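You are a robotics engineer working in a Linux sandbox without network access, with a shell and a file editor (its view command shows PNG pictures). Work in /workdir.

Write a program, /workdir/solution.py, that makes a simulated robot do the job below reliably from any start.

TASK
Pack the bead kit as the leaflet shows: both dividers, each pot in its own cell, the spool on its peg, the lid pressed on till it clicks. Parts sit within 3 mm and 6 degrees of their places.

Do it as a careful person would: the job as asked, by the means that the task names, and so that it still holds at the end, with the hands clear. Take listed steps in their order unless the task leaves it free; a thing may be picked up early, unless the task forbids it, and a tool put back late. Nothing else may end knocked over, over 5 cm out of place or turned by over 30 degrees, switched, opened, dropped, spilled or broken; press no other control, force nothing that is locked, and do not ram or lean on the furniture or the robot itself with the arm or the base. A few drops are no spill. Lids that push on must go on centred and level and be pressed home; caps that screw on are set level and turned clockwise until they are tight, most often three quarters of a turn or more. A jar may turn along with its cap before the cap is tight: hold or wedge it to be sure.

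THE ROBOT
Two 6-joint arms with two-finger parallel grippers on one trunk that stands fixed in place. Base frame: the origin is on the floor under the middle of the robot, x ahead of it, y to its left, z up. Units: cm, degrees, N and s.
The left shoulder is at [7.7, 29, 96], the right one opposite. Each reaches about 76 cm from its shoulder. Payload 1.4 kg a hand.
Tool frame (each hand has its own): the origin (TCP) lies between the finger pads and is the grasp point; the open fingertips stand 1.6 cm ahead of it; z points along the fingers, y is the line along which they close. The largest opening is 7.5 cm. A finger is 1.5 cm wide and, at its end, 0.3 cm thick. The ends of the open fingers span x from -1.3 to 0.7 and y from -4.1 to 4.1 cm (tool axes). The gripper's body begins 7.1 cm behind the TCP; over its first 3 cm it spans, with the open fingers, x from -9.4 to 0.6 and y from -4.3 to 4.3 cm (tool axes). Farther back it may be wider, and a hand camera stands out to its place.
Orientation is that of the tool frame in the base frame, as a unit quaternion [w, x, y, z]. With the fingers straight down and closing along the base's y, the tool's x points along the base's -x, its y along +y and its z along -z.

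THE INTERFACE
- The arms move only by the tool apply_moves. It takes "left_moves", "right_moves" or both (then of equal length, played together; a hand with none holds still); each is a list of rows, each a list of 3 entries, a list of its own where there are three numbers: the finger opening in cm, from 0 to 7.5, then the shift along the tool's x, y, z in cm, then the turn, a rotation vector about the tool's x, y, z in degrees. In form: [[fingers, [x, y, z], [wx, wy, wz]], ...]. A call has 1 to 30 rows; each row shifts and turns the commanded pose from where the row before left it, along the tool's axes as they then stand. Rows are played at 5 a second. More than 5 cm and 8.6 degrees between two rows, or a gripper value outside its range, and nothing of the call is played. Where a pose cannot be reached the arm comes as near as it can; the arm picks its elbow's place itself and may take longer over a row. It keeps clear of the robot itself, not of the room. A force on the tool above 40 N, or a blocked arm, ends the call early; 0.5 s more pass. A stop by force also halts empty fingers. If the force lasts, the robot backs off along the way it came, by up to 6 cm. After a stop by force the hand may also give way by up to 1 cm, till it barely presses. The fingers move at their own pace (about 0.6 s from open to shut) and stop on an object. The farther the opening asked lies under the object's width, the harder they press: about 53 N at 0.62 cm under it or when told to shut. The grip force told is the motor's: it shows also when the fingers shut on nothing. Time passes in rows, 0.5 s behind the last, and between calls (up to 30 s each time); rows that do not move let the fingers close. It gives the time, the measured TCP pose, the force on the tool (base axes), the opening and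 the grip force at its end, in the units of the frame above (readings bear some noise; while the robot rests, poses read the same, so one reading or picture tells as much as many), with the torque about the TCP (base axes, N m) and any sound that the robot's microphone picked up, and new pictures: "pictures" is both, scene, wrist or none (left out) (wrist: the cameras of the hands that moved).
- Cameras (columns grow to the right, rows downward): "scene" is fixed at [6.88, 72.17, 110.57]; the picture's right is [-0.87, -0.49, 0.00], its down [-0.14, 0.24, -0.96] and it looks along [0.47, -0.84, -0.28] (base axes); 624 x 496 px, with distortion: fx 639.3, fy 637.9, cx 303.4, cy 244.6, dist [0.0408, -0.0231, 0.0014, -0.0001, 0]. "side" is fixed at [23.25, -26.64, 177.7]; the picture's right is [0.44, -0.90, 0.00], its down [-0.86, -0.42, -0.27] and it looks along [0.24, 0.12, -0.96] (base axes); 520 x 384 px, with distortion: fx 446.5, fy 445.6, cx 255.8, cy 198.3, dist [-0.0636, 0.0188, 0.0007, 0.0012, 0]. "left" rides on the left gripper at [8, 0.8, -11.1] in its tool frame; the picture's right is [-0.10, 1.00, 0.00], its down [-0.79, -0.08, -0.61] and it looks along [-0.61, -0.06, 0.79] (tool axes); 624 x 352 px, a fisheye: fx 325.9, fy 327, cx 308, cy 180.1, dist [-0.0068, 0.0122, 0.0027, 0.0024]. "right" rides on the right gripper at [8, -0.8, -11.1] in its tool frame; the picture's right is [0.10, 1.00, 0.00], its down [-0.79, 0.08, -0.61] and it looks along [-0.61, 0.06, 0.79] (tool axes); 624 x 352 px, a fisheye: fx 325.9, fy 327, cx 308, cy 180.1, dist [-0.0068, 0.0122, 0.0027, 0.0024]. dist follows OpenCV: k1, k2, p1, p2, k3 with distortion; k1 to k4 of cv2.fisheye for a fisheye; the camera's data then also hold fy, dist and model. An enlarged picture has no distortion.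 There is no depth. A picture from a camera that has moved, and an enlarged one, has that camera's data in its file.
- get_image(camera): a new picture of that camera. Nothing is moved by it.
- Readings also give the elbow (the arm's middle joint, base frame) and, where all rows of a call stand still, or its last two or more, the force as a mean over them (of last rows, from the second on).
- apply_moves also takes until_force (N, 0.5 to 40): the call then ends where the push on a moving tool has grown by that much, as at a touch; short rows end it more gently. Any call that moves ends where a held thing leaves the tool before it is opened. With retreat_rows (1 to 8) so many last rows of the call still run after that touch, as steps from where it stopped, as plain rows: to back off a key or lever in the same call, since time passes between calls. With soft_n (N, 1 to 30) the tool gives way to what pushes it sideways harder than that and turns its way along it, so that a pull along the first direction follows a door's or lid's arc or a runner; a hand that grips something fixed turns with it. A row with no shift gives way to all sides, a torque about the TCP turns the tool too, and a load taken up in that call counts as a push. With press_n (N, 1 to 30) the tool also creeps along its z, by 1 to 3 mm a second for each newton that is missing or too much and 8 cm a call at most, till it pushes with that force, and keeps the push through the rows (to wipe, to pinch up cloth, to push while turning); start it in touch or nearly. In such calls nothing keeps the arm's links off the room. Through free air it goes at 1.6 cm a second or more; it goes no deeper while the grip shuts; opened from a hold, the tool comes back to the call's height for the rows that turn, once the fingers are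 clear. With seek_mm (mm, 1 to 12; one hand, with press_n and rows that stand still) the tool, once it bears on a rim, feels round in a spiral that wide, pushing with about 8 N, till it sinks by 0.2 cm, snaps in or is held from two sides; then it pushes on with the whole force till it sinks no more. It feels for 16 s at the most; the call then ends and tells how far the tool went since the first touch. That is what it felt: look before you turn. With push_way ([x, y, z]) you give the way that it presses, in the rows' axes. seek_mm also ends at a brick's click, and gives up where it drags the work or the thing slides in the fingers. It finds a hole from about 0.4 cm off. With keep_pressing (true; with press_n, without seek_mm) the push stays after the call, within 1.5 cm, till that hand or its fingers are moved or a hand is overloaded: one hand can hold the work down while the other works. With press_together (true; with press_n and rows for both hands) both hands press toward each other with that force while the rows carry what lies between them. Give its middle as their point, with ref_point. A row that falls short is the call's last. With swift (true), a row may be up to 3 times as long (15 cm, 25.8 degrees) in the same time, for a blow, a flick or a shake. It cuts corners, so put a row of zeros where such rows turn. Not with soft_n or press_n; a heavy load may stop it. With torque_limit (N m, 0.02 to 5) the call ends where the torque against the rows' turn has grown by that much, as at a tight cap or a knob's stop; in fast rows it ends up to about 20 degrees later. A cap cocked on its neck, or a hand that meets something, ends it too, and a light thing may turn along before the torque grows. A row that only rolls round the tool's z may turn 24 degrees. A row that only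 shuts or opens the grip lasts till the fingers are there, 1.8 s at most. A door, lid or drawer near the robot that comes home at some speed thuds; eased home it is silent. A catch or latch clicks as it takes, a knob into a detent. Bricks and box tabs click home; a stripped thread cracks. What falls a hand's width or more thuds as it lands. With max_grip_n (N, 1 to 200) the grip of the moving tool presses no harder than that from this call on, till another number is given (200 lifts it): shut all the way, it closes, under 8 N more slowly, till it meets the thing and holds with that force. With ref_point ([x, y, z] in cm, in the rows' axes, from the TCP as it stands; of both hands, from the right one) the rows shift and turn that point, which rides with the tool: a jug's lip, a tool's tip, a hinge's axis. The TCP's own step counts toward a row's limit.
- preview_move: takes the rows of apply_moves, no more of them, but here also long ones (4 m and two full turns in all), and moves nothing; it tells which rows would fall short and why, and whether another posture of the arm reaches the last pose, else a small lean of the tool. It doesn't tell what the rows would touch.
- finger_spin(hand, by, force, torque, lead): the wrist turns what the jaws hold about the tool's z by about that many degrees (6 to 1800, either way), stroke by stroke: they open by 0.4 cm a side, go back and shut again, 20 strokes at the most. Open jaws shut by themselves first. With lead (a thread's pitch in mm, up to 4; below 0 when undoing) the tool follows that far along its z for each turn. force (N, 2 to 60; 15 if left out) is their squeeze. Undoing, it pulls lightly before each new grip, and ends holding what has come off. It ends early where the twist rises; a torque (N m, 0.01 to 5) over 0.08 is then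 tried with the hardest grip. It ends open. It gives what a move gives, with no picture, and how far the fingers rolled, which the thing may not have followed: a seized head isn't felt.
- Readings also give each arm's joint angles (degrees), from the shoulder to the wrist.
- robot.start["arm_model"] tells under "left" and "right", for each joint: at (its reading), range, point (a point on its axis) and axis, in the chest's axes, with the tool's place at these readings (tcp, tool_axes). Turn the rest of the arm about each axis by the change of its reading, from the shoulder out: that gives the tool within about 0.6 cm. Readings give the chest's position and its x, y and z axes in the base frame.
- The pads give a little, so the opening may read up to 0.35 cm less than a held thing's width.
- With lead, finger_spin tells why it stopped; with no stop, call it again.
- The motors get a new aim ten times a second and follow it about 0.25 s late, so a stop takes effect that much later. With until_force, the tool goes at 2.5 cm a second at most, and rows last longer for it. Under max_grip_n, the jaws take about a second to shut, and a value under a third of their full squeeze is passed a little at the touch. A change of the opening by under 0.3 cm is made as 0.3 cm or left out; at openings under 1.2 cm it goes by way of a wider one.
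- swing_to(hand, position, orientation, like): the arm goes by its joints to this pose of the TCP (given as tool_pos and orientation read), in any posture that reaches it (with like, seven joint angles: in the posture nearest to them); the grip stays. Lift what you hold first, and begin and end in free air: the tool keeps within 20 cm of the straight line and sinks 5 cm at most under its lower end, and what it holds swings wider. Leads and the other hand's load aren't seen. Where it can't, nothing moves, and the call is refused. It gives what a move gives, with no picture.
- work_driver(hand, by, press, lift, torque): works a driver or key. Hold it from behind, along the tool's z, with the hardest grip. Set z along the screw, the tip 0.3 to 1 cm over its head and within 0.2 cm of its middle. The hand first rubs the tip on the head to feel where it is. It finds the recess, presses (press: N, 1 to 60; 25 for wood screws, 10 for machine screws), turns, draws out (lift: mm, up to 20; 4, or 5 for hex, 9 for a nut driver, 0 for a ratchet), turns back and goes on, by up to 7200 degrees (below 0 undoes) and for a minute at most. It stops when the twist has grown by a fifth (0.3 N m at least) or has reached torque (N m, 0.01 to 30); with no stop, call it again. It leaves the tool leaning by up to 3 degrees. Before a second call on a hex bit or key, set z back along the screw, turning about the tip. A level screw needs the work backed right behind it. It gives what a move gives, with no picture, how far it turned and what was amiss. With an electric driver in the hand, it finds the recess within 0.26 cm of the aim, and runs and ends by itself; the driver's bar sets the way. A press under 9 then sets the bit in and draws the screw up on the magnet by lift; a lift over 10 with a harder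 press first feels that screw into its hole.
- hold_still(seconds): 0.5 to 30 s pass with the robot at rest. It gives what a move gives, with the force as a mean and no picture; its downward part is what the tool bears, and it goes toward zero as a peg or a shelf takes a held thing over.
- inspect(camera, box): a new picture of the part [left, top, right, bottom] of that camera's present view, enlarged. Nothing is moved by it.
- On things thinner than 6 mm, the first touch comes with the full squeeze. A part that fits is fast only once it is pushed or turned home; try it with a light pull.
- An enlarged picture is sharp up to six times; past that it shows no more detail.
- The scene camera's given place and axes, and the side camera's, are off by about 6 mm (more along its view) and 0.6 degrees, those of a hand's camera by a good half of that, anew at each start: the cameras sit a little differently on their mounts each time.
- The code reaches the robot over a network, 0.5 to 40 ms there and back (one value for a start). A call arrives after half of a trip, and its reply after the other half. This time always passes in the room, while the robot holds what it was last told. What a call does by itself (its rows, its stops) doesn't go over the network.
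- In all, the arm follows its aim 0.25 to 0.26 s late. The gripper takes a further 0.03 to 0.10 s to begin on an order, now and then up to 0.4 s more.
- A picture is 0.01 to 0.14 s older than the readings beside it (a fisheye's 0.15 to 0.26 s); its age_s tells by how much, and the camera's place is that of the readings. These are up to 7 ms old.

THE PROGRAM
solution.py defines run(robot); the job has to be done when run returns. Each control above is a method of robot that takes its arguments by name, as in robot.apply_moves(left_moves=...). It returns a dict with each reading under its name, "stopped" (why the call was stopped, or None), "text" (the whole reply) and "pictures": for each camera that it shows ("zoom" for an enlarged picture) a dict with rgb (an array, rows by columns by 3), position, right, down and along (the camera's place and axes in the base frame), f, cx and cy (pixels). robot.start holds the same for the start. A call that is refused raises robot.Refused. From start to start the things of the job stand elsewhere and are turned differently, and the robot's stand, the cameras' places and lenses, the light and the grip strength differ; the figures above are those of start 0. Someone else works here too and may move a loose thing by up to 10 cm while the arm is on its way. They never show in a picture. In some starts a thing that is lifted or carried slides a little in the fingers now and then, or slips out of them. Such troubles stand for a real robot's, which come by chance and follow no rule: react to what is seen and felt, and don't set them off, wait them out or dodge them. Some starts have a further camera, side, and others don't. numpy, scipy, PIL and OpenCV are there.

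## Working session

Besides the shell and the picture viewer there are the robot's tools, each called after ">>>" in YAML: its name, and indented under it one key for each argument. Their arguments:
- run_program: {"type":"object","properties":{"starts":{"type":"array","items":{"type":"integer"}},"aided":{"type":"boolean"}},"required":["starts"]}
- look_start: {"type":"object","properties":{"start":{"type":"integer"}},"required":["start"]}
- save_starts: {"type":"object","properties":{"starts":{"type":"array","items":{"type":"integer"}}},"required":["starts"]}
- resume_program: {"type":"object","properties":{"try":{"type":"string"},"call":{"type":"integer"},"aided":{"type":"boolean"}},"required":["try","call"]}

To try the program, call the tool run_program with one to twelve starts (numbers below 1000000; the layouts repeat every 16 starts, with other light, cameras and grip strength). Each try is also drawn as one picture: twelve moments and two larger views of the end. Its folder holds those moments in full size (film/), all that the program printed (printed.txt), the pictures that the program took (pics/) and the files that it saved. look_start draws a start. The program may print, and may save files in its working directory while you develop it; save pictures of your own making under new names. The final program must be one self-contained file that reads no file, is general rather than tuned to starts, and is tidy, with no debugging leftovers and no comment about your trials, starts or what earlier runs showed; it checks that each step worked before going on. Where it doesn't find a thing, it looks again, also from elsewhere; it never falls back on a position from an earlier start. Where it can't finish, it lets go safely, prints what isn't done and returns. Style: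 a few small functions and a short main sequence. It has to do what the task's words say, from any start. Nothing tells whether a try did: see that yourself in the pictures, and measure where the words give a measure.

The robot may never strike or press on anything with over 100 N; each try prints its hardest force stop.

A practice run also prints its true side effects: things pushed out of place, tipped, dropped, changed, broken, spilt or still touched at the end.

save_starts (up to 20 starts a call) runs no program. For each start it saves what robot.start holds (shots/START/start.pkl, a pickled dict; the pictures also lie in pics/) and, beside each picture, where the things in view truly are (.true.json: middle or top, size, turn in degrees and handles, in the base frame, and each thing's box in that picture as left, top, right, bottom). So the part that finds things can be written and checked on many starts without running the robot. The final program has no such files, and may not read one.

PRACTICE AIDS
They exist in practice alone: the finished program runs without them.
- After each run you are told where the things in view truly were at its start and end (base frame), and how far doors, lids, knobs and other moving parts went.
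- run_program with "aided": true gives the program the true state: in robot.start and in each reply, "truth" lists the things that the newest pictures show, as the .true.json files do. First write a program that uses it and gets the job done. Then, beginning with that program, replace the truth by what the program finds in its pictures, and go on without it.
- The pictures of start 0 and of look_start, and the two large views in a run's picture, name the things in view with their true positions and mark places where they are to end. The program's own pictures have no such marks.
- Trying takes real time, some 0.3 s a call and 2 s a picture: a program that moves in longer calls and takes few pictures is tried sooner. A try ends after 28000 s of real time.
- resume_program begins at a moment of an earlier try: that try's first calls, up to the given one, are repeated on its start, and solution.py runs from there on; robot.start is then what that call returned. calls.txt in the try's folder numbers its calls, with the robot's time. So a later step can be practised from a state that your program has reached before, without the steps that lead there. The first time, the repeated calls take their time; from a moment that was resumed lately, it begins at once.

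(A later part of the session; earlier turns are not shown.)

```bash
cd /workdir && cat release.sh && cat build.sh && ls && wc -l src/*.py && ./release.sh && wc -l solution.py && grep -n "note(\|offness" solution.py | head; awk 'length>120' solution.py | head
```

```text
#!/bin/sh
cd /workdir; cat src/*.py | grep -vE "^ *note\(" > solution.py; python3 -m py_compile solution.py
#!/bin/sh
cd /workdir; cat src/*.py $1 dev/debug.py > solution.py; python3 -m py_compile solution.py
__pycache__
build.sh
dev
pics
release.sh
runs
shots
solution.py
src
start0
   83 src/a_geom.py
  249 src/b_vision.py
  195 src/c_arm.py
  130 src/d_hand.py
  214 src/e_bench.py
  210 src/f_move.py
  287 src/g_job.py
 1368 total
1345 solution.py
```

```bash
cd /workdir && sed -n 1,340p solution.py
```

```text
"""Packs the bead kit: long divider, short divider, four pots, spool, lid.

The arms first learn their own errors from how the hand cameras see the case. Each part is then picked up, held over
the case, steered in by what both hand cameras see, and checked.

Lengths are in cm and angles in degrees. A pose is a 4 x 4 matrix. A thing's own frame lies in the
middle of its underside; the case's x runs from the peg to the pots.
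"""
from dataclasses import dataclass, replace
from itertools import product
from operator import itemgetter

import cv2
import numpy as np
from numpy.linalg import inv, norm
from scipy.optimize import least_squares


class Trouble(Exception):
    """A step did not work."""


# ---------------------------------------------------------------- geometry

def pose(x=0.0, y=0.0, z=0.0, rx=0.0, ry=0.0, rz=0.0):
    """The pose with this shift and rotation vector."""
    T = np.eye(4)
    T[:3, :3] = cv2.Rodrigues(np.radians([rx, ry, rz], dtype=float))[0]
    T[:3, 3] = x, y, z
    return T


def six(T):
    """Shift and rotation vector of a pose."""
    R = T[:3, :3]
    sine = np.array([R[2, 1] - R[1, 2], R[0, 2] - R[2, 0], R[1, 0] - R[0, 1]]) / 2
    angle = np.arctan2(norm(sine), (np.trace(R) - 1) / 2)
    turn = sine * angle / max(norm(sine), 1e-12) if angle < 3 else cv2.Rodrigues(R.copy())[0].ravel()
    return np.r_[T[:3, 3], np.degrees(turn)]


def gap(T, goal):
    """Shift and turn, in base axes, from one pose to another."""
    return np.r_[goal[:3, 3] - T[:3, 3], six(goal @ inv(T))[3:]]


def place(T, points):
    return np.asarray(points) @ T[:3, :3].T + T[:3, 3]


def flat(T, height):
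    """The pose set upright at this height."""
    return pose(T[0, 3], T[1, 3], height, rz=yaw_of(T))


def lifted(T, height):
    return pose(z=height) @ T


def yaw_of(T):
    return np.degrees(np.arctan2(T[1, 0], T[0, 0]))


def wrap(angle, period=360):
    return (angle + period / 2) % period - period / 2


def tool(x, y, z, yaw, pitch=0.0):
    """A tool pose with level jaws: the fingers point down, and by pitch toward the heading yaw."""
    return pose(x, y, z, rz=yaw) @ pose(ry=180 - pitch)


def grid(xs, ys, z):
    return np.stack(np.broadcast_arrays(xs, ys[:, None], z), axis=-1)


def prism(length, width, bottom, top, radius=0.01, x=0.0):
    """Corner points of an upright box with rounded sides; a cylinder if the radius is half the width."""
    count = 3 + int(4 * radius)
    angle = np.radians(np.concatenate([np.linspace(a, a + 90, count) for a in (0, 90, 180, 270)]))
    corner = np.repeat([[1, 1], [-1, 1], [-1, -1], [1, -1]], count, axis=0)
    xy = corner * [length / 2 - radius, width / 2 - radius] + radius * np.c_[np.cos(angle), np.sin(angle)]
    return np.vstack([np.c_[xy + [x, 0], np.full(len(xy), z)] for z in (bottom, top)])


# ---------------------------------------------------------------- the kit

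TABLE, FLOOR, RIM = 74.0, 0.4, 3.0  # the heights of the table, and of the case's floor and rim above it
WOOD_RGB = (180, 150, 105)
SEEN, WOOD, PURPLE, PALE, GREEN, TEAL, PINK, YELLOW, BLUE, ORANGE, VIOLET = (1 << bit for bit in range(11))
PLASTIC, CONTENTS = PURPLE | PALE, GREEN | TEAL | PINK | YELLOW | BLUE | ORANGE
COLOURS = [  # the ranges of hue, saturation and brightness
    (WOOD, 20, 48, 0.27, 0.66, 55, 999), (PALE, 0, 360, 0, 0.26, 90, 999),
    (PURPLE, 254, 300, 0.14, 1, 55, 999), (PURPLE, -60, 16, 0.14, 0.36, 70, 160),
    (PURPLE, -106, 12, 0.26, 0.45, 40, 80), (VIOLET, 254, 290, 0.28, 1, 100, 999),
    (GREEN, 70, 142, 0.25, 1, 55, 999), (TEAL, 150, 188, 0.4, 1, 45, 999),
    (PINK, -26, -2, 0.47, 1, 60, 999), (PINK, -32, 2, 0.3, 1, 180, 999),
    (YELLOW, 31, 66, 0.63, 1, 60, 999), (YELLOW, 42, 66, 0.52, 1, 180, 999),
    (BLUE, 194, 236, 0.48, 1, 50, 999), (BLUE, 190, 218, 0.22, 1, 50, 999),
    (ORANGE, 5, 29, 0.62, 1, 60, 999), (ORANGE, 14, 29, 0.5, 1, 190, 999)]
GLARE = [  # the ranges of hue and saturation where the picture is overexposed
    (WOOD, 28, 62, 0.14, 0.48), (PALE, 0, 360, 0, 0.18), (PURPLE, 254, 303, 0.04, 1), (VIOLET, 254, 290, 0.25, 1),
    (GREEN, 70, 142, 0.25, 1), (PINK, -62, 2, 0.16, 1), (YELLOW, 45, 66, 0.41, 1), (BLUE, 178, 225, 0.2, 1),
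    (ORANGE, 10, 48, 0.47, 1)]


@dataclass(eq=False)
class Thing:
    name: str
    size: tuple  # length, width, height
    faces: list = ()  # for the search: (colours, length, width, height) of level faces; round if as long as wide
    shapes: list = ()  # for the fit: (own colours, background colours, corner points) of convex parts
    grips: list = ()  # where the finger pads may take it: (x, y, z, yaw, width)
    seat: np.ndarray = None  # its pose in the case
    pose: np.ndarray = None  # where it was last seen
    foot: float = 0.0  # how high above the table it stands
    period: int = 180  # the least turn after which it looks the same
    fallen: bool = False

    @property
    def round(self):
        return self.size[0] == self.size[1]

    def turned(self, T):
        """The poses in which it looks the same as at T."""
        return [T @ pose(rz=turn) for turn in range(0, 360, 15 if self.round else self.period)]

    def around(self, T, margin):
        """The corners of its box at a pose, with a margin on the sides."""
        length, width, height = np.add(self.size, [2 * margin, 2 * margin, 0])
        return place(T, prism(length, width, 0, height, width / 2 if self.round else 0.01))

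    def distance(self, points):
        """How far points are from its box."""
        length, width, height = np.divide(self.size, 2)
        x, y, z = abs(place(inv(self.pose), points) - [0, 0, height]).T
        beyond = [np.hypot(x, y) - length, z - height] if self.round else [x - length, y - width, z - height]
        return norm(np.maximum(beyond, 0), axis=0)


def divider(name, length, colour, yaw, off_centre):
    body = np.vstack([prism(length, 0.3, 0.23, 2.4), prism(length - 0.4, 0.12, 0, 0)])
    return Thing(name, (length, 0.3, 2.4), [(colour, length, 0.3, 2.3)],
                 [(colour, SEEN, body), (colour, SEEN, prism(length, 0.3, 2.4, 2.4))],
                 [(off_centre, 0, 1.85, 0, 0.3)], pose(3, 0, FLOOR, rz=yaw), foot=0.6)


def pot(name, colour, x, y):
    cap = np.vstack([prism(3.78, 3.78, 3.28, 4.1, 1.89), prism(3.58, 3.58, 4.2, 4.2, 1.79)])
    return Thing(name, (3.8, 3.8, 4.2), [(colour, 3.8, 3.8, 4.2), (colour, 3.8, 3.8, 3.4)], [(colour, SEEN, cap)],
                 [(0, 0, 3.85, 0, 3.8)], pose(3 + 2.57 * x, 2.22 * y, FLOOR))


def make_kit():
    case = Thing('case', (16.6, 9.4, RIM), [(PURPLE | CONTENTS, 16.6, 9.4, z) for z in (0.1, RIM)],
                 [(PURPLE, WOOD, np.vstack([prism(16.6, 9.4, 0.2, 2.9, 0.3), prism(16.2, 9, 0, RIM, 0.2)])),
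                  (PLASTIC, PLASTIC, prism(0.3, 8.2, 2.8, 2.8, x=-2.15)),
                  (PLASTIC, PLASTIC, prism(16.54, 9.34, 2.97, 2.97, 0.27))],
                 [(0, y, 2.2, yaw, 0.3) for y in (-4.55, 4.55) for yaw in (0, 180)]
                 + [(-2.15, y, 2, yaw, 0.3) for y in (-2.2, 2.2) for yaw in (90, 270)], period=360)
    dividers = [divider('long divider', 9.9, PALE, 0, 0), divider('short divider', 8.7, GREEN, 90, 1.9)]
    pots = [pot('pink pot', PINK, -1, 1), pot('yellow pot', YELLOW, 1, 1),
            pot('blue pot', BLUE, -1, -1), pot('orange pot', ORANGE, 1, -1)]
    spool = Thing('spool', (4.6, 4.6, 4), [(PALE, 4.6, 4.6, 4), (TEAL | PALE, 4.4, 4.4, 2), (TEAL, 4.4, 4.4, 0.4)],
                  [(PALE, SEEN, prism(4.6, 4.6, 3.78, 4, 2.3)), (PALE | TEAL, SEEN, prism(4.6, 4.6, 0, 4, 2.3))],
                  [(0, 0, 3.7, 0, 4.6)], pose(-5.15, 0, FLOOR))
    lid = Thing('lid', (17.2, 10, 5.4), [(PLASTIC, 17.2, 10, 0.4), (PLASTIC, 17.2, 10, 3), (PURPLE, 6.2, 1.25, 5.1)],
                [(PLASTIC, WOOD, np.vstack([prism(17.2, 10, 0, 0.85), prism(17, 9.8, 3, 3)])),
                 (PURPLE, SEEN, prism(6.2, 1.25, 4.55, 5.35, 0.15)),
                 (SEEN, SEEN, prism(17.2, 10, 0, 0)), (SEEN, SEEN, prism(17.2, 10, 0.85, 0.85))],
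                [(0, 0, 4.7, 0, 1.25), (0, 0, 4.7, 90, 6.2)], pose(z=2.3))
    return case, dividers, pots, spool, lid


# ---------------------------------------------------------------- pictures

def classify(rgb, ranges):
    """The colours that each pixel may show."""
    hsv = cv2.cvtColor(rgb, cv2.COLOR_RGB2HSV)
    colours = np.full(rgb.shape[:2], SEEN, np.uint16)
    for colour, first, last, *bounds in ranges:
        match = (hsv[..., 0] - first) % 360 < last - first
        for channel, low, high in zip((1, 2), bounds[::2], bounds[1::2]):
            match &= (hsv[..., channel] >= low) & (hsv[..., channel] <= high)
        colours[match] |= colour
    return colours


def white_balance(rgb):
    """The gains that give the table top its standard colour; its blue is the last to be overexposed."""
    wood = rgb[classify(np.float32(rgb), [(WOOD, 17, 61, 0.2, 0.67, 70, 999)]) > SEEN]
    tint = np.median(wood[wood.max(axis=1) < 250], axis=0)
    return np.float32(WOOD_RGB / tint * tint[2] / np.median(wood[:, 2]))


def project(lens, points):
    """Pixels of points that are given in the camera's frame."""
    off_axis = norm(points[..., :2], axis=-1, keepdims=True) + 1e-9
    angle = np.arctan2(off_axis, points[..., 2:])
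    if lens.get('model') == 'fisheye':
        radius = angle * np.polyval([*lens['dist'][::-1], 1], angle ** 2)
    else:
        radius = np.tan(np.minimum(angle, 1.55))
    return points[..., :2] / off_axis * radius * [lens['f'], lens.get('fy', lens['f'])] + [lens['cx'], lens['cy']]


class View:
    """A picture, the colours that each pixel may show (none on the dark hands), and the pose of its camera."""

    def __init__(self, picture, camera, gains):
        self.lens, self.camera = picture, camera
        raw = cv2.GaussianBlur(np.float32(picture['rgb']), (0, 0), 0.7)
        self.rgb = raw * gains
        self.colours = np.where(raw.max(axis=2) < 252, classify(self.rgb, COLOURS), classify(raw, GLARE))
        value, chroma = self.rgb.max(axis=2), np.ptp(self.rgb, axis=2)
        self.colours[(value < 85) & (chroma < np.maximum(0.35 * value, 20)) & (self.colours & (PURPLE | BLUE) == 0)] = 0

    def pixels(self, points):
        return project(self.lens, place(inv(self.camera), points))

    def scale(self, T):
        """Pixels to a centimetre at a pose."""
        return self.lens['f'] / norm(T[:3, 3] - self.camera[:3, 3])

    def shows(self, pixels, colours):
        return cv2.remap(self.colours, np.float32(pixels), None, cv2.INTER_NEAREST) & colours > 0


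def evidence(views, colours, points):
    """A map of a level plane: 1 where it shows these colours, -1 where it doesn't, -0.5 where it is hidden."""
    hits, seen = (sum(view.shows(view.pixels(points), bits) for view in views) for bits in (colours, SEEN))
    return np.float32(np.where(seen, 2 * hits / np.maximum(seen, 1) - 1, -0.5))


def template(length, width, T, cell):
    """Weights that favour a face at a pose and count against what lies around it."""
    count = int((np.hypot(length, width) / 2 + norm(T[:2, 3]) + 1.5) / cell)
    steps = cell * np.arange(-count, count + 1)
    x, y, _ = np.moveaxis(place(inv(T), grid(steps, steps, 0)), -1, 0)
    beyond = np.hypot(x, y) - length / 2 if length == width else np.maximum(abs(x) - length / 2, abs(y) - width / 2)
    inside, border = beyond < 0.05, (beyond > 0.2) & (beyond < 1.2)
    return np.float32(inside / inside.sum() - border / border.sum()) / 2


def search(views, thing, centre, span, yaws=range(0, 180, 3), taken=None, contents=()):
    """The likeliest upright pose of a thing within span of a point and off a taken one, and its score from 0 to 1."""
    cell, border = 0.2, thing.size[0] / 2 + 2
    xs, ys = (c + np.arange(-s - border, s + border, cell) for c, s in zip(centre, np.broadcast_to(span, 2)))
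    faces = [(np.eye(4), *face) for face in thing.faces]
    faces += [(part.seat, *part.faces[0]) for part in contents if part.round]
    maps = [(evidence(views, colours, grid(xs, ys, centre[2] + T[2, 3] + height)), size, T)
            for T, colours, *size, height in faces]
    best, cut = (None, -1.0), int(border / cell)
    free = 1 if taken is None else norm(grid(xs, ys, centre[2]) - taken[:3, 3], axis=-1) > 8
    for yaw in [0] if thing.round else yaws:
        scores = np.mean([cv2.filter2D(picture, -1, template(*size, pose(rz=yaw) @ T, cell))
                          for picture, size, T in maps], axis=0)
        _, score, _, (column, row) = cv2.minMaxLoc((scores * free)[cut:-cut, cut:-cut])
        if score > best[1]:
            best = pose(xs[column + cut], ys[row + cut], centre[2], rz=yaw), score
    return best


def outline(view, T, corners):
    """Points along the outline of a convex part, with their outward directions in the picture."""
    pixels = view.pixels(place(T, corners))
    hull = cv2.convexHull(np.float32(pixels), returnPoints=False).ravel()
    points, normals = [], []
    for a, b in zip(hull, np.roll(hull, -1)):
        dx, dy = pixels[b] - pixels[a]
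        count = int(min(150, np.hypot(dx, dy) / 4 + 0.8))
        points += [corners[a] + (k + 0.5) / count * (corners[b] - corners[a]) for k in range(count)]
        normals += [np.array([dy, -dx]) / (np.hypot(dx, dy) + 1e-9)] * count
    return np.array(points), np.array(normals)


def find_edges(view, pixels, normals, reach, own, background):
    """How far out along each normal the own colours end (nan: nowhere); before the same colour, a lit face."""
    steps = np.arange(-reach - 4, reach + 4.1, 0.5)
    lines = np.float32(pixels[:, None] + normals[:, None] * steps[:, None])
    rgb = cv2.remap(view.rgb, lines, None, cv2.INTER_LINEAR)
    change, inside, outside = rgb[:, 7:-9] - rgb[:, 9:-7], view.shows(lines, own), view.shows(lines, background)
    if own == background:
        contrast = change.mean(axis=-1)
    else:
        contrast, outside = norm(change, axis=-1), outside & ~inside
    score = contrast * (inside[:, 3:-13] & inside[:, 5:-11] & outside[:, 12:-4] & outside[:, 16:])
    rows, best = np.arange(len(pixels))[:, None], score.argmax(axis=1)[:, None]
    near = np.clip(best + np.arange(-2, 3), 0, score.shape[1] - 1)
    weight = contrast[rows, near] - contrast[rows, near].min(axis=1, keepdims=True) + 1e-6
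    return np.where(score.max(axis=1) > 3, (weight * steps[8:-8][near]).sum(axis=1) / weight.sum(axis=1), np.nan)


def edges_near(view, thing, T, reach, heights):
    """Points of the thing's outline, their outward directions, the edges that the picture has near them,
    and how many points are in plain view."""
    found = []
    for own, background, corners in thing.shapes:
        if own != background or reach < 0.3:
            points, normals = outline(view, T, corners)
            pixels = view.pixels(place(T, points))
            out = find_edges(view, pixels, normals, reach * view.scale(T), own, background)
            plain = view.shows(pixels[:, None] + normals[:, None] * [[-2], [4]], own | background).all(axis=1)
            found.append((points, normals, pixels + normals * out[:, None], plain))
    points, normals, edges, plain = map(np.concatenate, zip(*found))
    useful = np.digitize(place(T, points)[:, 2], heights) == 1
    good = useful & np.isfinite(edges[:, 0])
    return points[good], normals[good], edges[good], np.sum(useful & plain | good)


def refine(views, thing, guess, slack, reach=0.8, heights=(0, np.inf)):
    """Fits the thing's outlines between two heights to the pictures, within slack (six numbers, own axes) of a guess.

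    Returns the pose and the share of the visible outline that the pictures bear out.
    """
    def misses(shift):
        T = guess @ pose(*shift)
        return np.concatenate([((view.pixels(place(T, points)) - edges) * normals).sum(axis=1) / view.scale(guess)
                               for view, (points, normals, edges, _) in zip(views, found)]) / (reach / 3)

    shift = np.zeros(6)
    for reach in np.geomspace(reach, max(0.06, 2 / views[0].scale(guess)), 9):
        found = [edges_near(view, thing, guess @ pose(*shift), reach, heights) for view in views]
        if len(misses(shift)) < 12:
            return guess, 0.0
        for _ in range(3):
            miss = misses(shift)
            slope = np.transpose([(misses(shift + step) - miss) / 0.01 for step in 0.01 * np.eye(6)])
            weighted = slope.T * 30 * len(views) / len(miss) / (1 + miss ** 2)
            shift = shift - np.linalg.solve(weighted @ slope + np.diag(1 / np.square(slack)),
                                            weighted @ miss + shift / np.square(slack))
    return guess @ pose(*shift), np.sum(abs(misses(shift)) < 2) / max(40, sum(count for *_, count in found))


# ---------------------------------------------------------------- the arms

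JOINTS = [0, 1, 3, 4, 5, 6]
SHOULDER, ELBOW, WRIST = 1, 2, slice(3, 6)
BREAKAWAY = np.array([0.6, 1.1, 1.0, 0.8, 0.7, 0.7])  # the lead that frees each joint from its friction
DRAG = np.array([0.3, 0.95, 0.5, 0.55, 0.6, 0.45])  # how far each joint trails while it moves
```

```bash
cd /workdir && sed -n 340,660p solution.py
```

```text
DRAG = np.array([0.3, 0.95, 0.5, 0.55, 0.6, 0.45])  # how far each joint trails while it moves
STIFFNESS = np.array([140, 140, 140, 35, 17.5, 17.5])  # N cm for a degree
HOME = np.array([0, 10, 97, 73, 90, 0])  # in this posture the joints' offsets turn the tool but don't shift it
SHAKE = [2, -1.7, 1.4, -1.2, 1, -0.85, 0.7, -0.55, 0.4, -0.25, 0]


class Arm:
    """Moves one arm by its joints. Poses are true poses: the joint readings plus their offsets."""

    def __init__(self, robot, side):
        model, chest = robot.start['arm_model'][side], robot.start['chest position']
        self.robot, self.side = robot, side
        self.at, self.axes = np.array(model['at'])[JOINTS], np.array(model['axis'])[JOINTS]
        self.axes /= norm(self.axes, axis=1, keepdims=True)
        self.pivots = np.array(model['point'])[JOINTS] + chest
        self.limits = (np.array(model['range'])[JOINTS] + [0.5, -0.5]).T
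        self.low, self.high = self.limits + [[2.5], [-2.5]]
        self.low[ELBOW] = 24
        self.rest = pose(*np.add(model['tcp'], chest))
        self.rest[:3, :3] = cv2.Rodrigues(cv2.Rodrigues(np.array(model['tool_axes']).T)[0])[0]
        self.sag, self.opening, self.heard = np.zeros(6), 7.5, ''
        self.correct(np.zeros(6))
        self.read(robot.start)
        self.halt()

    def halt(self):
        self.aim, self.commanded = self.q.copy(), self.chain(self.q)[0]

    def chain(self, q, tip=np.eye(4)):
        """The pose of the tool, or of a tip on it, at these joint angles, and how a degree of each moves it."""
        T, axes, pivots = np.eye(4), [], []
        for axis, pivot, angle in zip(self.axes, self.pivots, q - self.at):
            axes.append(T[:3, :3] @ axis)
            pivots.append(place(T, pivot))
            turn = pose(0, 0, 0, *axis * angle)
            turn[:3, 3] = pivot - turn[:3, :3] @ pivot
            T = T @ turn
        T = T @ self.rest @ tip
        return T, np.vstack([np.radians(np.cross(axes, T[:3, 3] - pivots)).T, np.transpose(axes)])

    def correct(self, offset):
        self.offset, self.shift = offset, pose(*gap(self.chain(HOME + offset)[0], self.chain(HOME)[0])[:3])
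        self.base = place(self.shift, self.pivots[0])[:2]

    def true_chain(self, q, tip=np.eye(4)):
        T, slope = self.chain(q + self.offset, tip)
        return self.shift @ T, slope

    def pose_at(self, q):
        return self.true_chain(q)[0]

    @property
    def pose(self):
        return self.pose_at(self.q)

    def bearing(self, point):
        return np.degrees(np.arctan2(point[1] - self.base[1], point[0] - self.base[0]))

    def solve(self, goal, q=None):
        """The joint readings that come nearest to a pose, and how far they stay from it."""
        if q is None:
            q = np.array([self.axes[0, 2] * self.bearing(goal[:3, 3]), 40, 80, 50, 90, 0])
        weight = np.array([1, 1, 1, 0.35, 0.35, 0.35])
        for _ in range(14):
            T, slope = self.true_chain(q)
            miss, slope = weight * gap(T, goal), weight[:, None] * slope
            if norm(miss) < 0.005:
                break
            slope *= np.where(slope.T @ miss > 0, q < self.high, q > self.low)
            step = np.linalg.solve(slope.T @ slope + 1e-4 * np.eye(6), slope.T @ miss)
            q = np.clip(q + step * min(1, 30 / abs(step).max()), self.low, self.high)
        return q, norm(miss)

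    def reaches(self, *goals):
        return all(self.solve(goal)[1] < 0.05 for goal in goals)

    def read(self, reply):
        """Takes in a reply; the tool's pose sharpens the rounded joint readings."""
        q = np.array(reply[self.side + '_joint angles'])[JOINTS]
        w, *v = reply[self.side + '_orientation']
        read = pose(*reply[self.side + '_tool_pos'], *np.multiply(v, 2 * np.degrees(np.arctan2(norm(v), w)) / norm(v)))
        T, slope = self.chain(q)
        sure = np.array([100, 100, 100, 25, 25, 25])
        self.q = q + np.linalg.lstsq(np.vstack([slope * sure[:, None], 30 * np.eye(6)]),
                                     np.r_[gap(T, read) * sure, np.zeros(6)], rcond=None)[0]
        self.width = reply[self.side + '_gripper_width']
        self.heard += str(reply.get('heard') or '')

    def rows_to(self, aim):
        step = six(inv(self.commanded) @ self.chain(aim)[0]).round(2).reshape(2, 3)
        if max(norm(step, axis=1) / [4.5, 8]) > 1:
            return self.rows_to((self.aim + aim) / 2) + self.rows_to(aim)
        self.aim, self.commanded = aim, self.commanded @ pose(*step.ravel())
        return [[self.opening, *step.tolist()]]

    def play(self, aims):
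        """Sends the motors through these joint angles, a row for each. Readings of idle joints are averaged."""
        old, alone = self.q, np.all(np.equal(aims, self.aim) | np.isclose(aims, self.q + self.sag), axis=0)
        rows = [row for aim in np.clip(aims, *self.limits) for row in self.rows_to(aim)]
        for first in range(0, len(rows), 30):
            reply = self.robot.apply_moves(**{self.side + '_moves': rows[first:first + 30]}, pictures='none')
            self.read(reply)
            if reply['stopped'] or 'out of reach' in reply['text']:
                self.halt()
                raise Trouble(reply['stopped'] or f'the {self.side} arm fell short')
        self.q = np.where(alone & (abs(self.q - old) < 0.4), (2 * old + self.q) / 3, self.q)

    def line(self, start, goal, pace):
        """The aims that take the tool from some joint angles straight to a pose, starting and ending gently."""
        end, miss = self.solve(goal)
        if miss > 3:
            raise Trouble(f'a pose is beyond the {self.side} arm')
        a, b = self.pose_at(start)[:3, 3], self.pose_at(end)[:3, 3]
        count = int(max(norm(b - a) / pace, abs(end - start).sum() / 9, abs(end - start).max() / 4.5)) + 2
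        aims = []
        for share in np.cumsum(np.r_[0.5, np.ones(count - 2), 0.5]) / (count - 1):
            q = start + share * (end - start)
            T = self.pose_at(q)
            T[:3, 3] = a + share * (b - a)
            straight, miss = self.solve(T, q)
            aims.append((straight if miss < 0.05 else q) + self.sag)
        return aims

    def move(self, goal, pace=2.5):
        aims = self.line(self.aim - self.sag, goal, pace)
        self.play(aims + aims[-1:])

    def glide(self, goal, pace=0.6):
        """A short straight move in which each joint is led by as much as its friction holds it back."""
        aims = self.line(self.q, goal, pace)
        lead = DRAG * np.clip((aims[-1] - self.sag - self.q) / 0.4, -1, 1)
        self.play([aim + lead for aim in aims + aims[-1:]])

    def settle(self, goal, pace=1.5):
        """Goes to a pose and ends with a dying shake, which frees the joints from their friction."""
        aims = self.line(self.aim - self.sag, goal, pace)
        self.play(aims + [aims[-1] + size * BREAKAWAY * [1, 1, -1, 1, 1, 1] for size in SHAKE])
        self.sag += 0.6 * np.clip(self.aim - self.q, -2, 2) - 0.6 * self.sag

    def raised(self, goal, height):
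        """The pose from which the shoulder alone lowers the tool by height to a pose."""
        q = self.solve(goal)[0]
        q[SHOULDER] += height / self.true_chain(q)[1][2, SHOULDER]
        return self.pose_at(q)

    def sink(self, depth):
        """Lowers the tool by the shoulder alone, while friction locks the other joints. Gives how far it sank."""
        before, slope = self.true_chain(self.q)
        turn, aims = max(0.55, abs(depth / slope[2, SHOULDER])), np.tile(self.aim, (6, 1))
        leads = DRAG[SHOULDER] + turn * np.array([0.25, 0.5, 0.75, 1, 1, 1])
        aims[:, SHOULDER] = (self.q + self.sag)[SHOULDER] + np.sign(depth) * leads
        self.play(list(aims))
        return before[2, 3] - self.pose[2, 3]

    def push(self, force):
        """Bears straight down with this force, by leading each joint as far as it gives under the load."""
        lead = -force * np.degrees(self.true_chain(self.q)[1][2]) / STIFFNESS
        goal = self.q + self.sag + lead
        self.play([*np.linspace(self.aim, goal, 6)[1:], goal, goal])

    def relax(self):
        self.play([self.q + self.sag])

    def grip(self, opening):
        self.opening = opening
        self.play([self.aim] * 2)

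    def wrist_miss(self, goal, tip):
        """The turns of the wrist joints after which the shoulder alone would take the tip to a place and heading."""
        q, joints, parts = self.q.copy(), [1, 3, 4, 5], [0, 1, 2, 5]
        for _ in range(3):
            T, slope = self.true_chain(q, tip)
            q[joints] += np.linalg.solve(slope[parts][:, joints], gap(T, goal)[parts])
        return (q - self.q)[WRIST]

    def tap_wrist(self, turns, within):
        """Turns the wrist joints by small angles, in taps that just overcome their friction."""
        goal, strength, rest = self.q[WRIST] + turns, np.full(3, 0.75), self.q + self.sag
        for _ in range(12):
            before, rest, tap = self.q[WRIST], rest.copy(), np.zeros(6)
            need = (goal - before) * (abs(goal - before) > within)
            if not need.any():
                return
            rest[WRIST] = np.where(need, goal + self.sag[WRIST], rest[WRIST])
            tap[WRIST] = np.sign(need) * strength + 0.8 * need
            self.play([rest + tap, rest, rest])
            share = (self.q[WRIST] - before) / np.where(need, need, np.inf)
            strength += (need != 0) * (0.2 * (share < 0.3) - 0.15 * (share > 1.5))


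# ---------------------------------------------------------------- the hands

FINGERTIP = np.array([0.62, 0.17, 1.6])
PAD = pose(z=-1.05)  # the tool's pose, seen from where its pads bear
CARRY = TABLE + 13


class Hand(Arm):
    """An arm with its camera and what it holds."""

    def __init__(self, robot, side):
        super().__init__(robot, side)
        self.lens = robot.start['pictures'][side]
        camera = pose(*self.lens['position'])
        camera[:3, :3] = np.transpose([self.lens[axis] for axis in ('right', 'down', 'along')])
        self.mount = inv(self.pose) @ camera
        self.gains = white_balance(self.lens['rgb'])
        self.inward = -np.sign(self.base[1])
        self.held = self.hold = None  # the thing in the fingers and its pose in the tool frame

    @property
    def load(self):
        """The pose of the thing in the fingers."""
        return self.pose @ self.hold

    def look(self, points=None):
        """The camera's whole view, or an enlarged one of these points."""
        camera = self.pose @ self.mount
        if points is None:
            return View(self.robot.get_image(camera=self.side)['pictures'][self.side], camera, self.gains)
        pixels, size = project(self.lens, place(inv(camera), points)), np.array(self.lens['rgb'].shape[1::-1])
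        box = np.r_[np.clip(pixels.min(axis=0) - 6, 0, size - 40), np.clip(pixels.max(axis=0) + 6, 40, size)]
        reply = self.robot.inspect(camera=self.side, box=box.astype(int).tolist())
        return View(reply['pictures']['zoom'], camera, self.gains)

    def perch(self, radius, inward, height, pitch=0):
        """The pose within reach that is nearest to one given in polar terms about the arm's own base."""
        goal = pose(*self.base, rz=inward * self.inward) @ tool(radius, 0, TABLE + height, 0, pitch)
        return self.pose_at(self.solve(goal)[0])

    @property
    def lookout(self):
        """A pose out of the other hand's way, from which the camera watches the middle of the table."""
        x, y = self.base + [24, 0]
        return self.pose_at(self.solve(tool(x, y, TABLE + 28, np.degrees(np.arctan2(-y, 42 - x)), 35))[0])

    def park(self):
        """Goes to the lookout, and opens if empty."""
        goal, self.opening = self.lookout, 0 if self.held else 7.5
        if norm(gap(self.pose, goal) / [3, 3, 3, 15, 15, 15]) > 1 or self.width < self.opening - 0.5:
            self.travel(goal)

    def above(self, goal):
        """A pose at carrying height over a goal, nearer to the base if need be; None if there is none."""
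        for back in (0, 2, 4):
            T = goal.copy()
            T[:3, 3] += place(pose(rz=self.bearing(T[:3, 3])), [-back, 0, max(0, CARRY - T[2, 3])])
            if self.reaches(T):
                return T

    def travel(self, goal):
        """Goes up, across and down to a pose."""
        away = gap(self.pose, goal)
        if norm(away[:2]) > 3 or norm(away[3:]) > 12:
            for T in (self.pose, goal):
                over = self.above(T)
                if T[2, 3] < CARRY - 1.5 and over is not None:
                    self.move(over)
        self.move(goal)

    def touch_down(self):
        """Sinks until something stops the hand."""
        for _ in range(5):
            if self.sink(0.8) < 0.3:
                return

    def let_go(self):
        """Opens the fingers a little and lifts them clear."""
        self.held = None
        self.grip(min(7.5, self.width + 1))
        self.glide(lifted(self.pose, 2))
        self.move(lifted(self.pose, 3.5))

    def withdraw(self):
        """Rises from wherever it was stopped, with its load if it still has one."""
        self.grip(self.opening)
        if self.held and self.width < 0.1:
            self.held.pose, self.held.fallen, self.held = self.load, True, None
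        if self.pose[2, 3] < CARRY - 3:
            if not self.held:
                self.let_go()
            self.move(lifted(self.pose, max(1, CARRY - self.pose[2, 3])))

    def effort(self, T, opening, obstacles):
        """How awkward a pose is with the fingers this far apart; inf if the hand can't take it."""
        if abs(wrap(yaw_of(T) + 180 - self.bearing(T[:3, 3]))) > 112:
            return np.inf
        q, miss = self.solve(T)
        fingers = place(T, [[x, side * (opening / 2 + 0.35), z] for side in (-1, 1)
                            for x, z in ((-0.7, 1.6), (0, 1.6), (0.7, 1.6), (-1.3, 0.5), (0, 0.5), (0.7, 0.5))])
        camera = place(T, self.mount[:3, 3] - [[0, 0, 0], [0, 0, 5]])
        if miss > 0.05 or camera[0, 2] < TABLE + 2.6:
            return np.inf
        room = min([2] + [min(*other.distance(fingers), *other.distance(camera) - 2.5) for other in obstacles])
        joints = (max(0, 70 - q[ELBOW], q[ELBOW] - 130) / 10) ** 2 + max(0, q[3] - 74) / 4 + (q[5] / 75) ** 2
        return joints + max(0, self.inward * T[1, 3] - 14) + 1.5 / max(room, 0.01) - 0.75

    def find_fingertips(self):
        """Corrects the camera's place on the hand by where it sees the two open fingertips."""
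        self.grip(7.5)
        tips = (FINGERTIP + [0, self.width / 2, 0]) * [[1, -1, 1], [1, 1, 1]]
        view = self.look(place(self.pose, tips * [1, 1.3, 1]))
        dark, seen = np.uint8(view.colours == 0), []
        scale = view.lens['f'] / 14.5
        for pixel in view.pixels(place(self.pose, tips)):
            left, top = np.maximum(pixel - 1.4 * scale, 0).astype(int)
            window = dark[top:int(pixel[1] + 1.4 * scale), left:int(pixel[0] + 1.4 * scale)]
            parts = cv2.connectedComponents(cv2.morphologyEx(window, cv2.MORPH_OPEN, np.ones((3, 3))))[1]
            rows, columns = np.nonzero(parts == np.bincount(parts[-1], minlength=2)[1:].argmax() + 1)
            if len(rows) == 0 or rows.min() == 0:
                return False
            seen.append([left + columns[rows < rows.min() + 0.15 * scale].mean(), top + rows.min()])
        fit = least_squares(lambda shift: np.ravel(project(view.lens, place(inv(pose(*shift) @ self.mount), tips))
                                                   - seen), np.zeros(3))
        if norm(fit.x) > 1.5 or norm(fit.fun) > 0.15 * scale:
            return False
        self.mount = pose(*fit.x) @ self.mount
        return True


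# ---------------------------------------------------------------- knowing where things are
```

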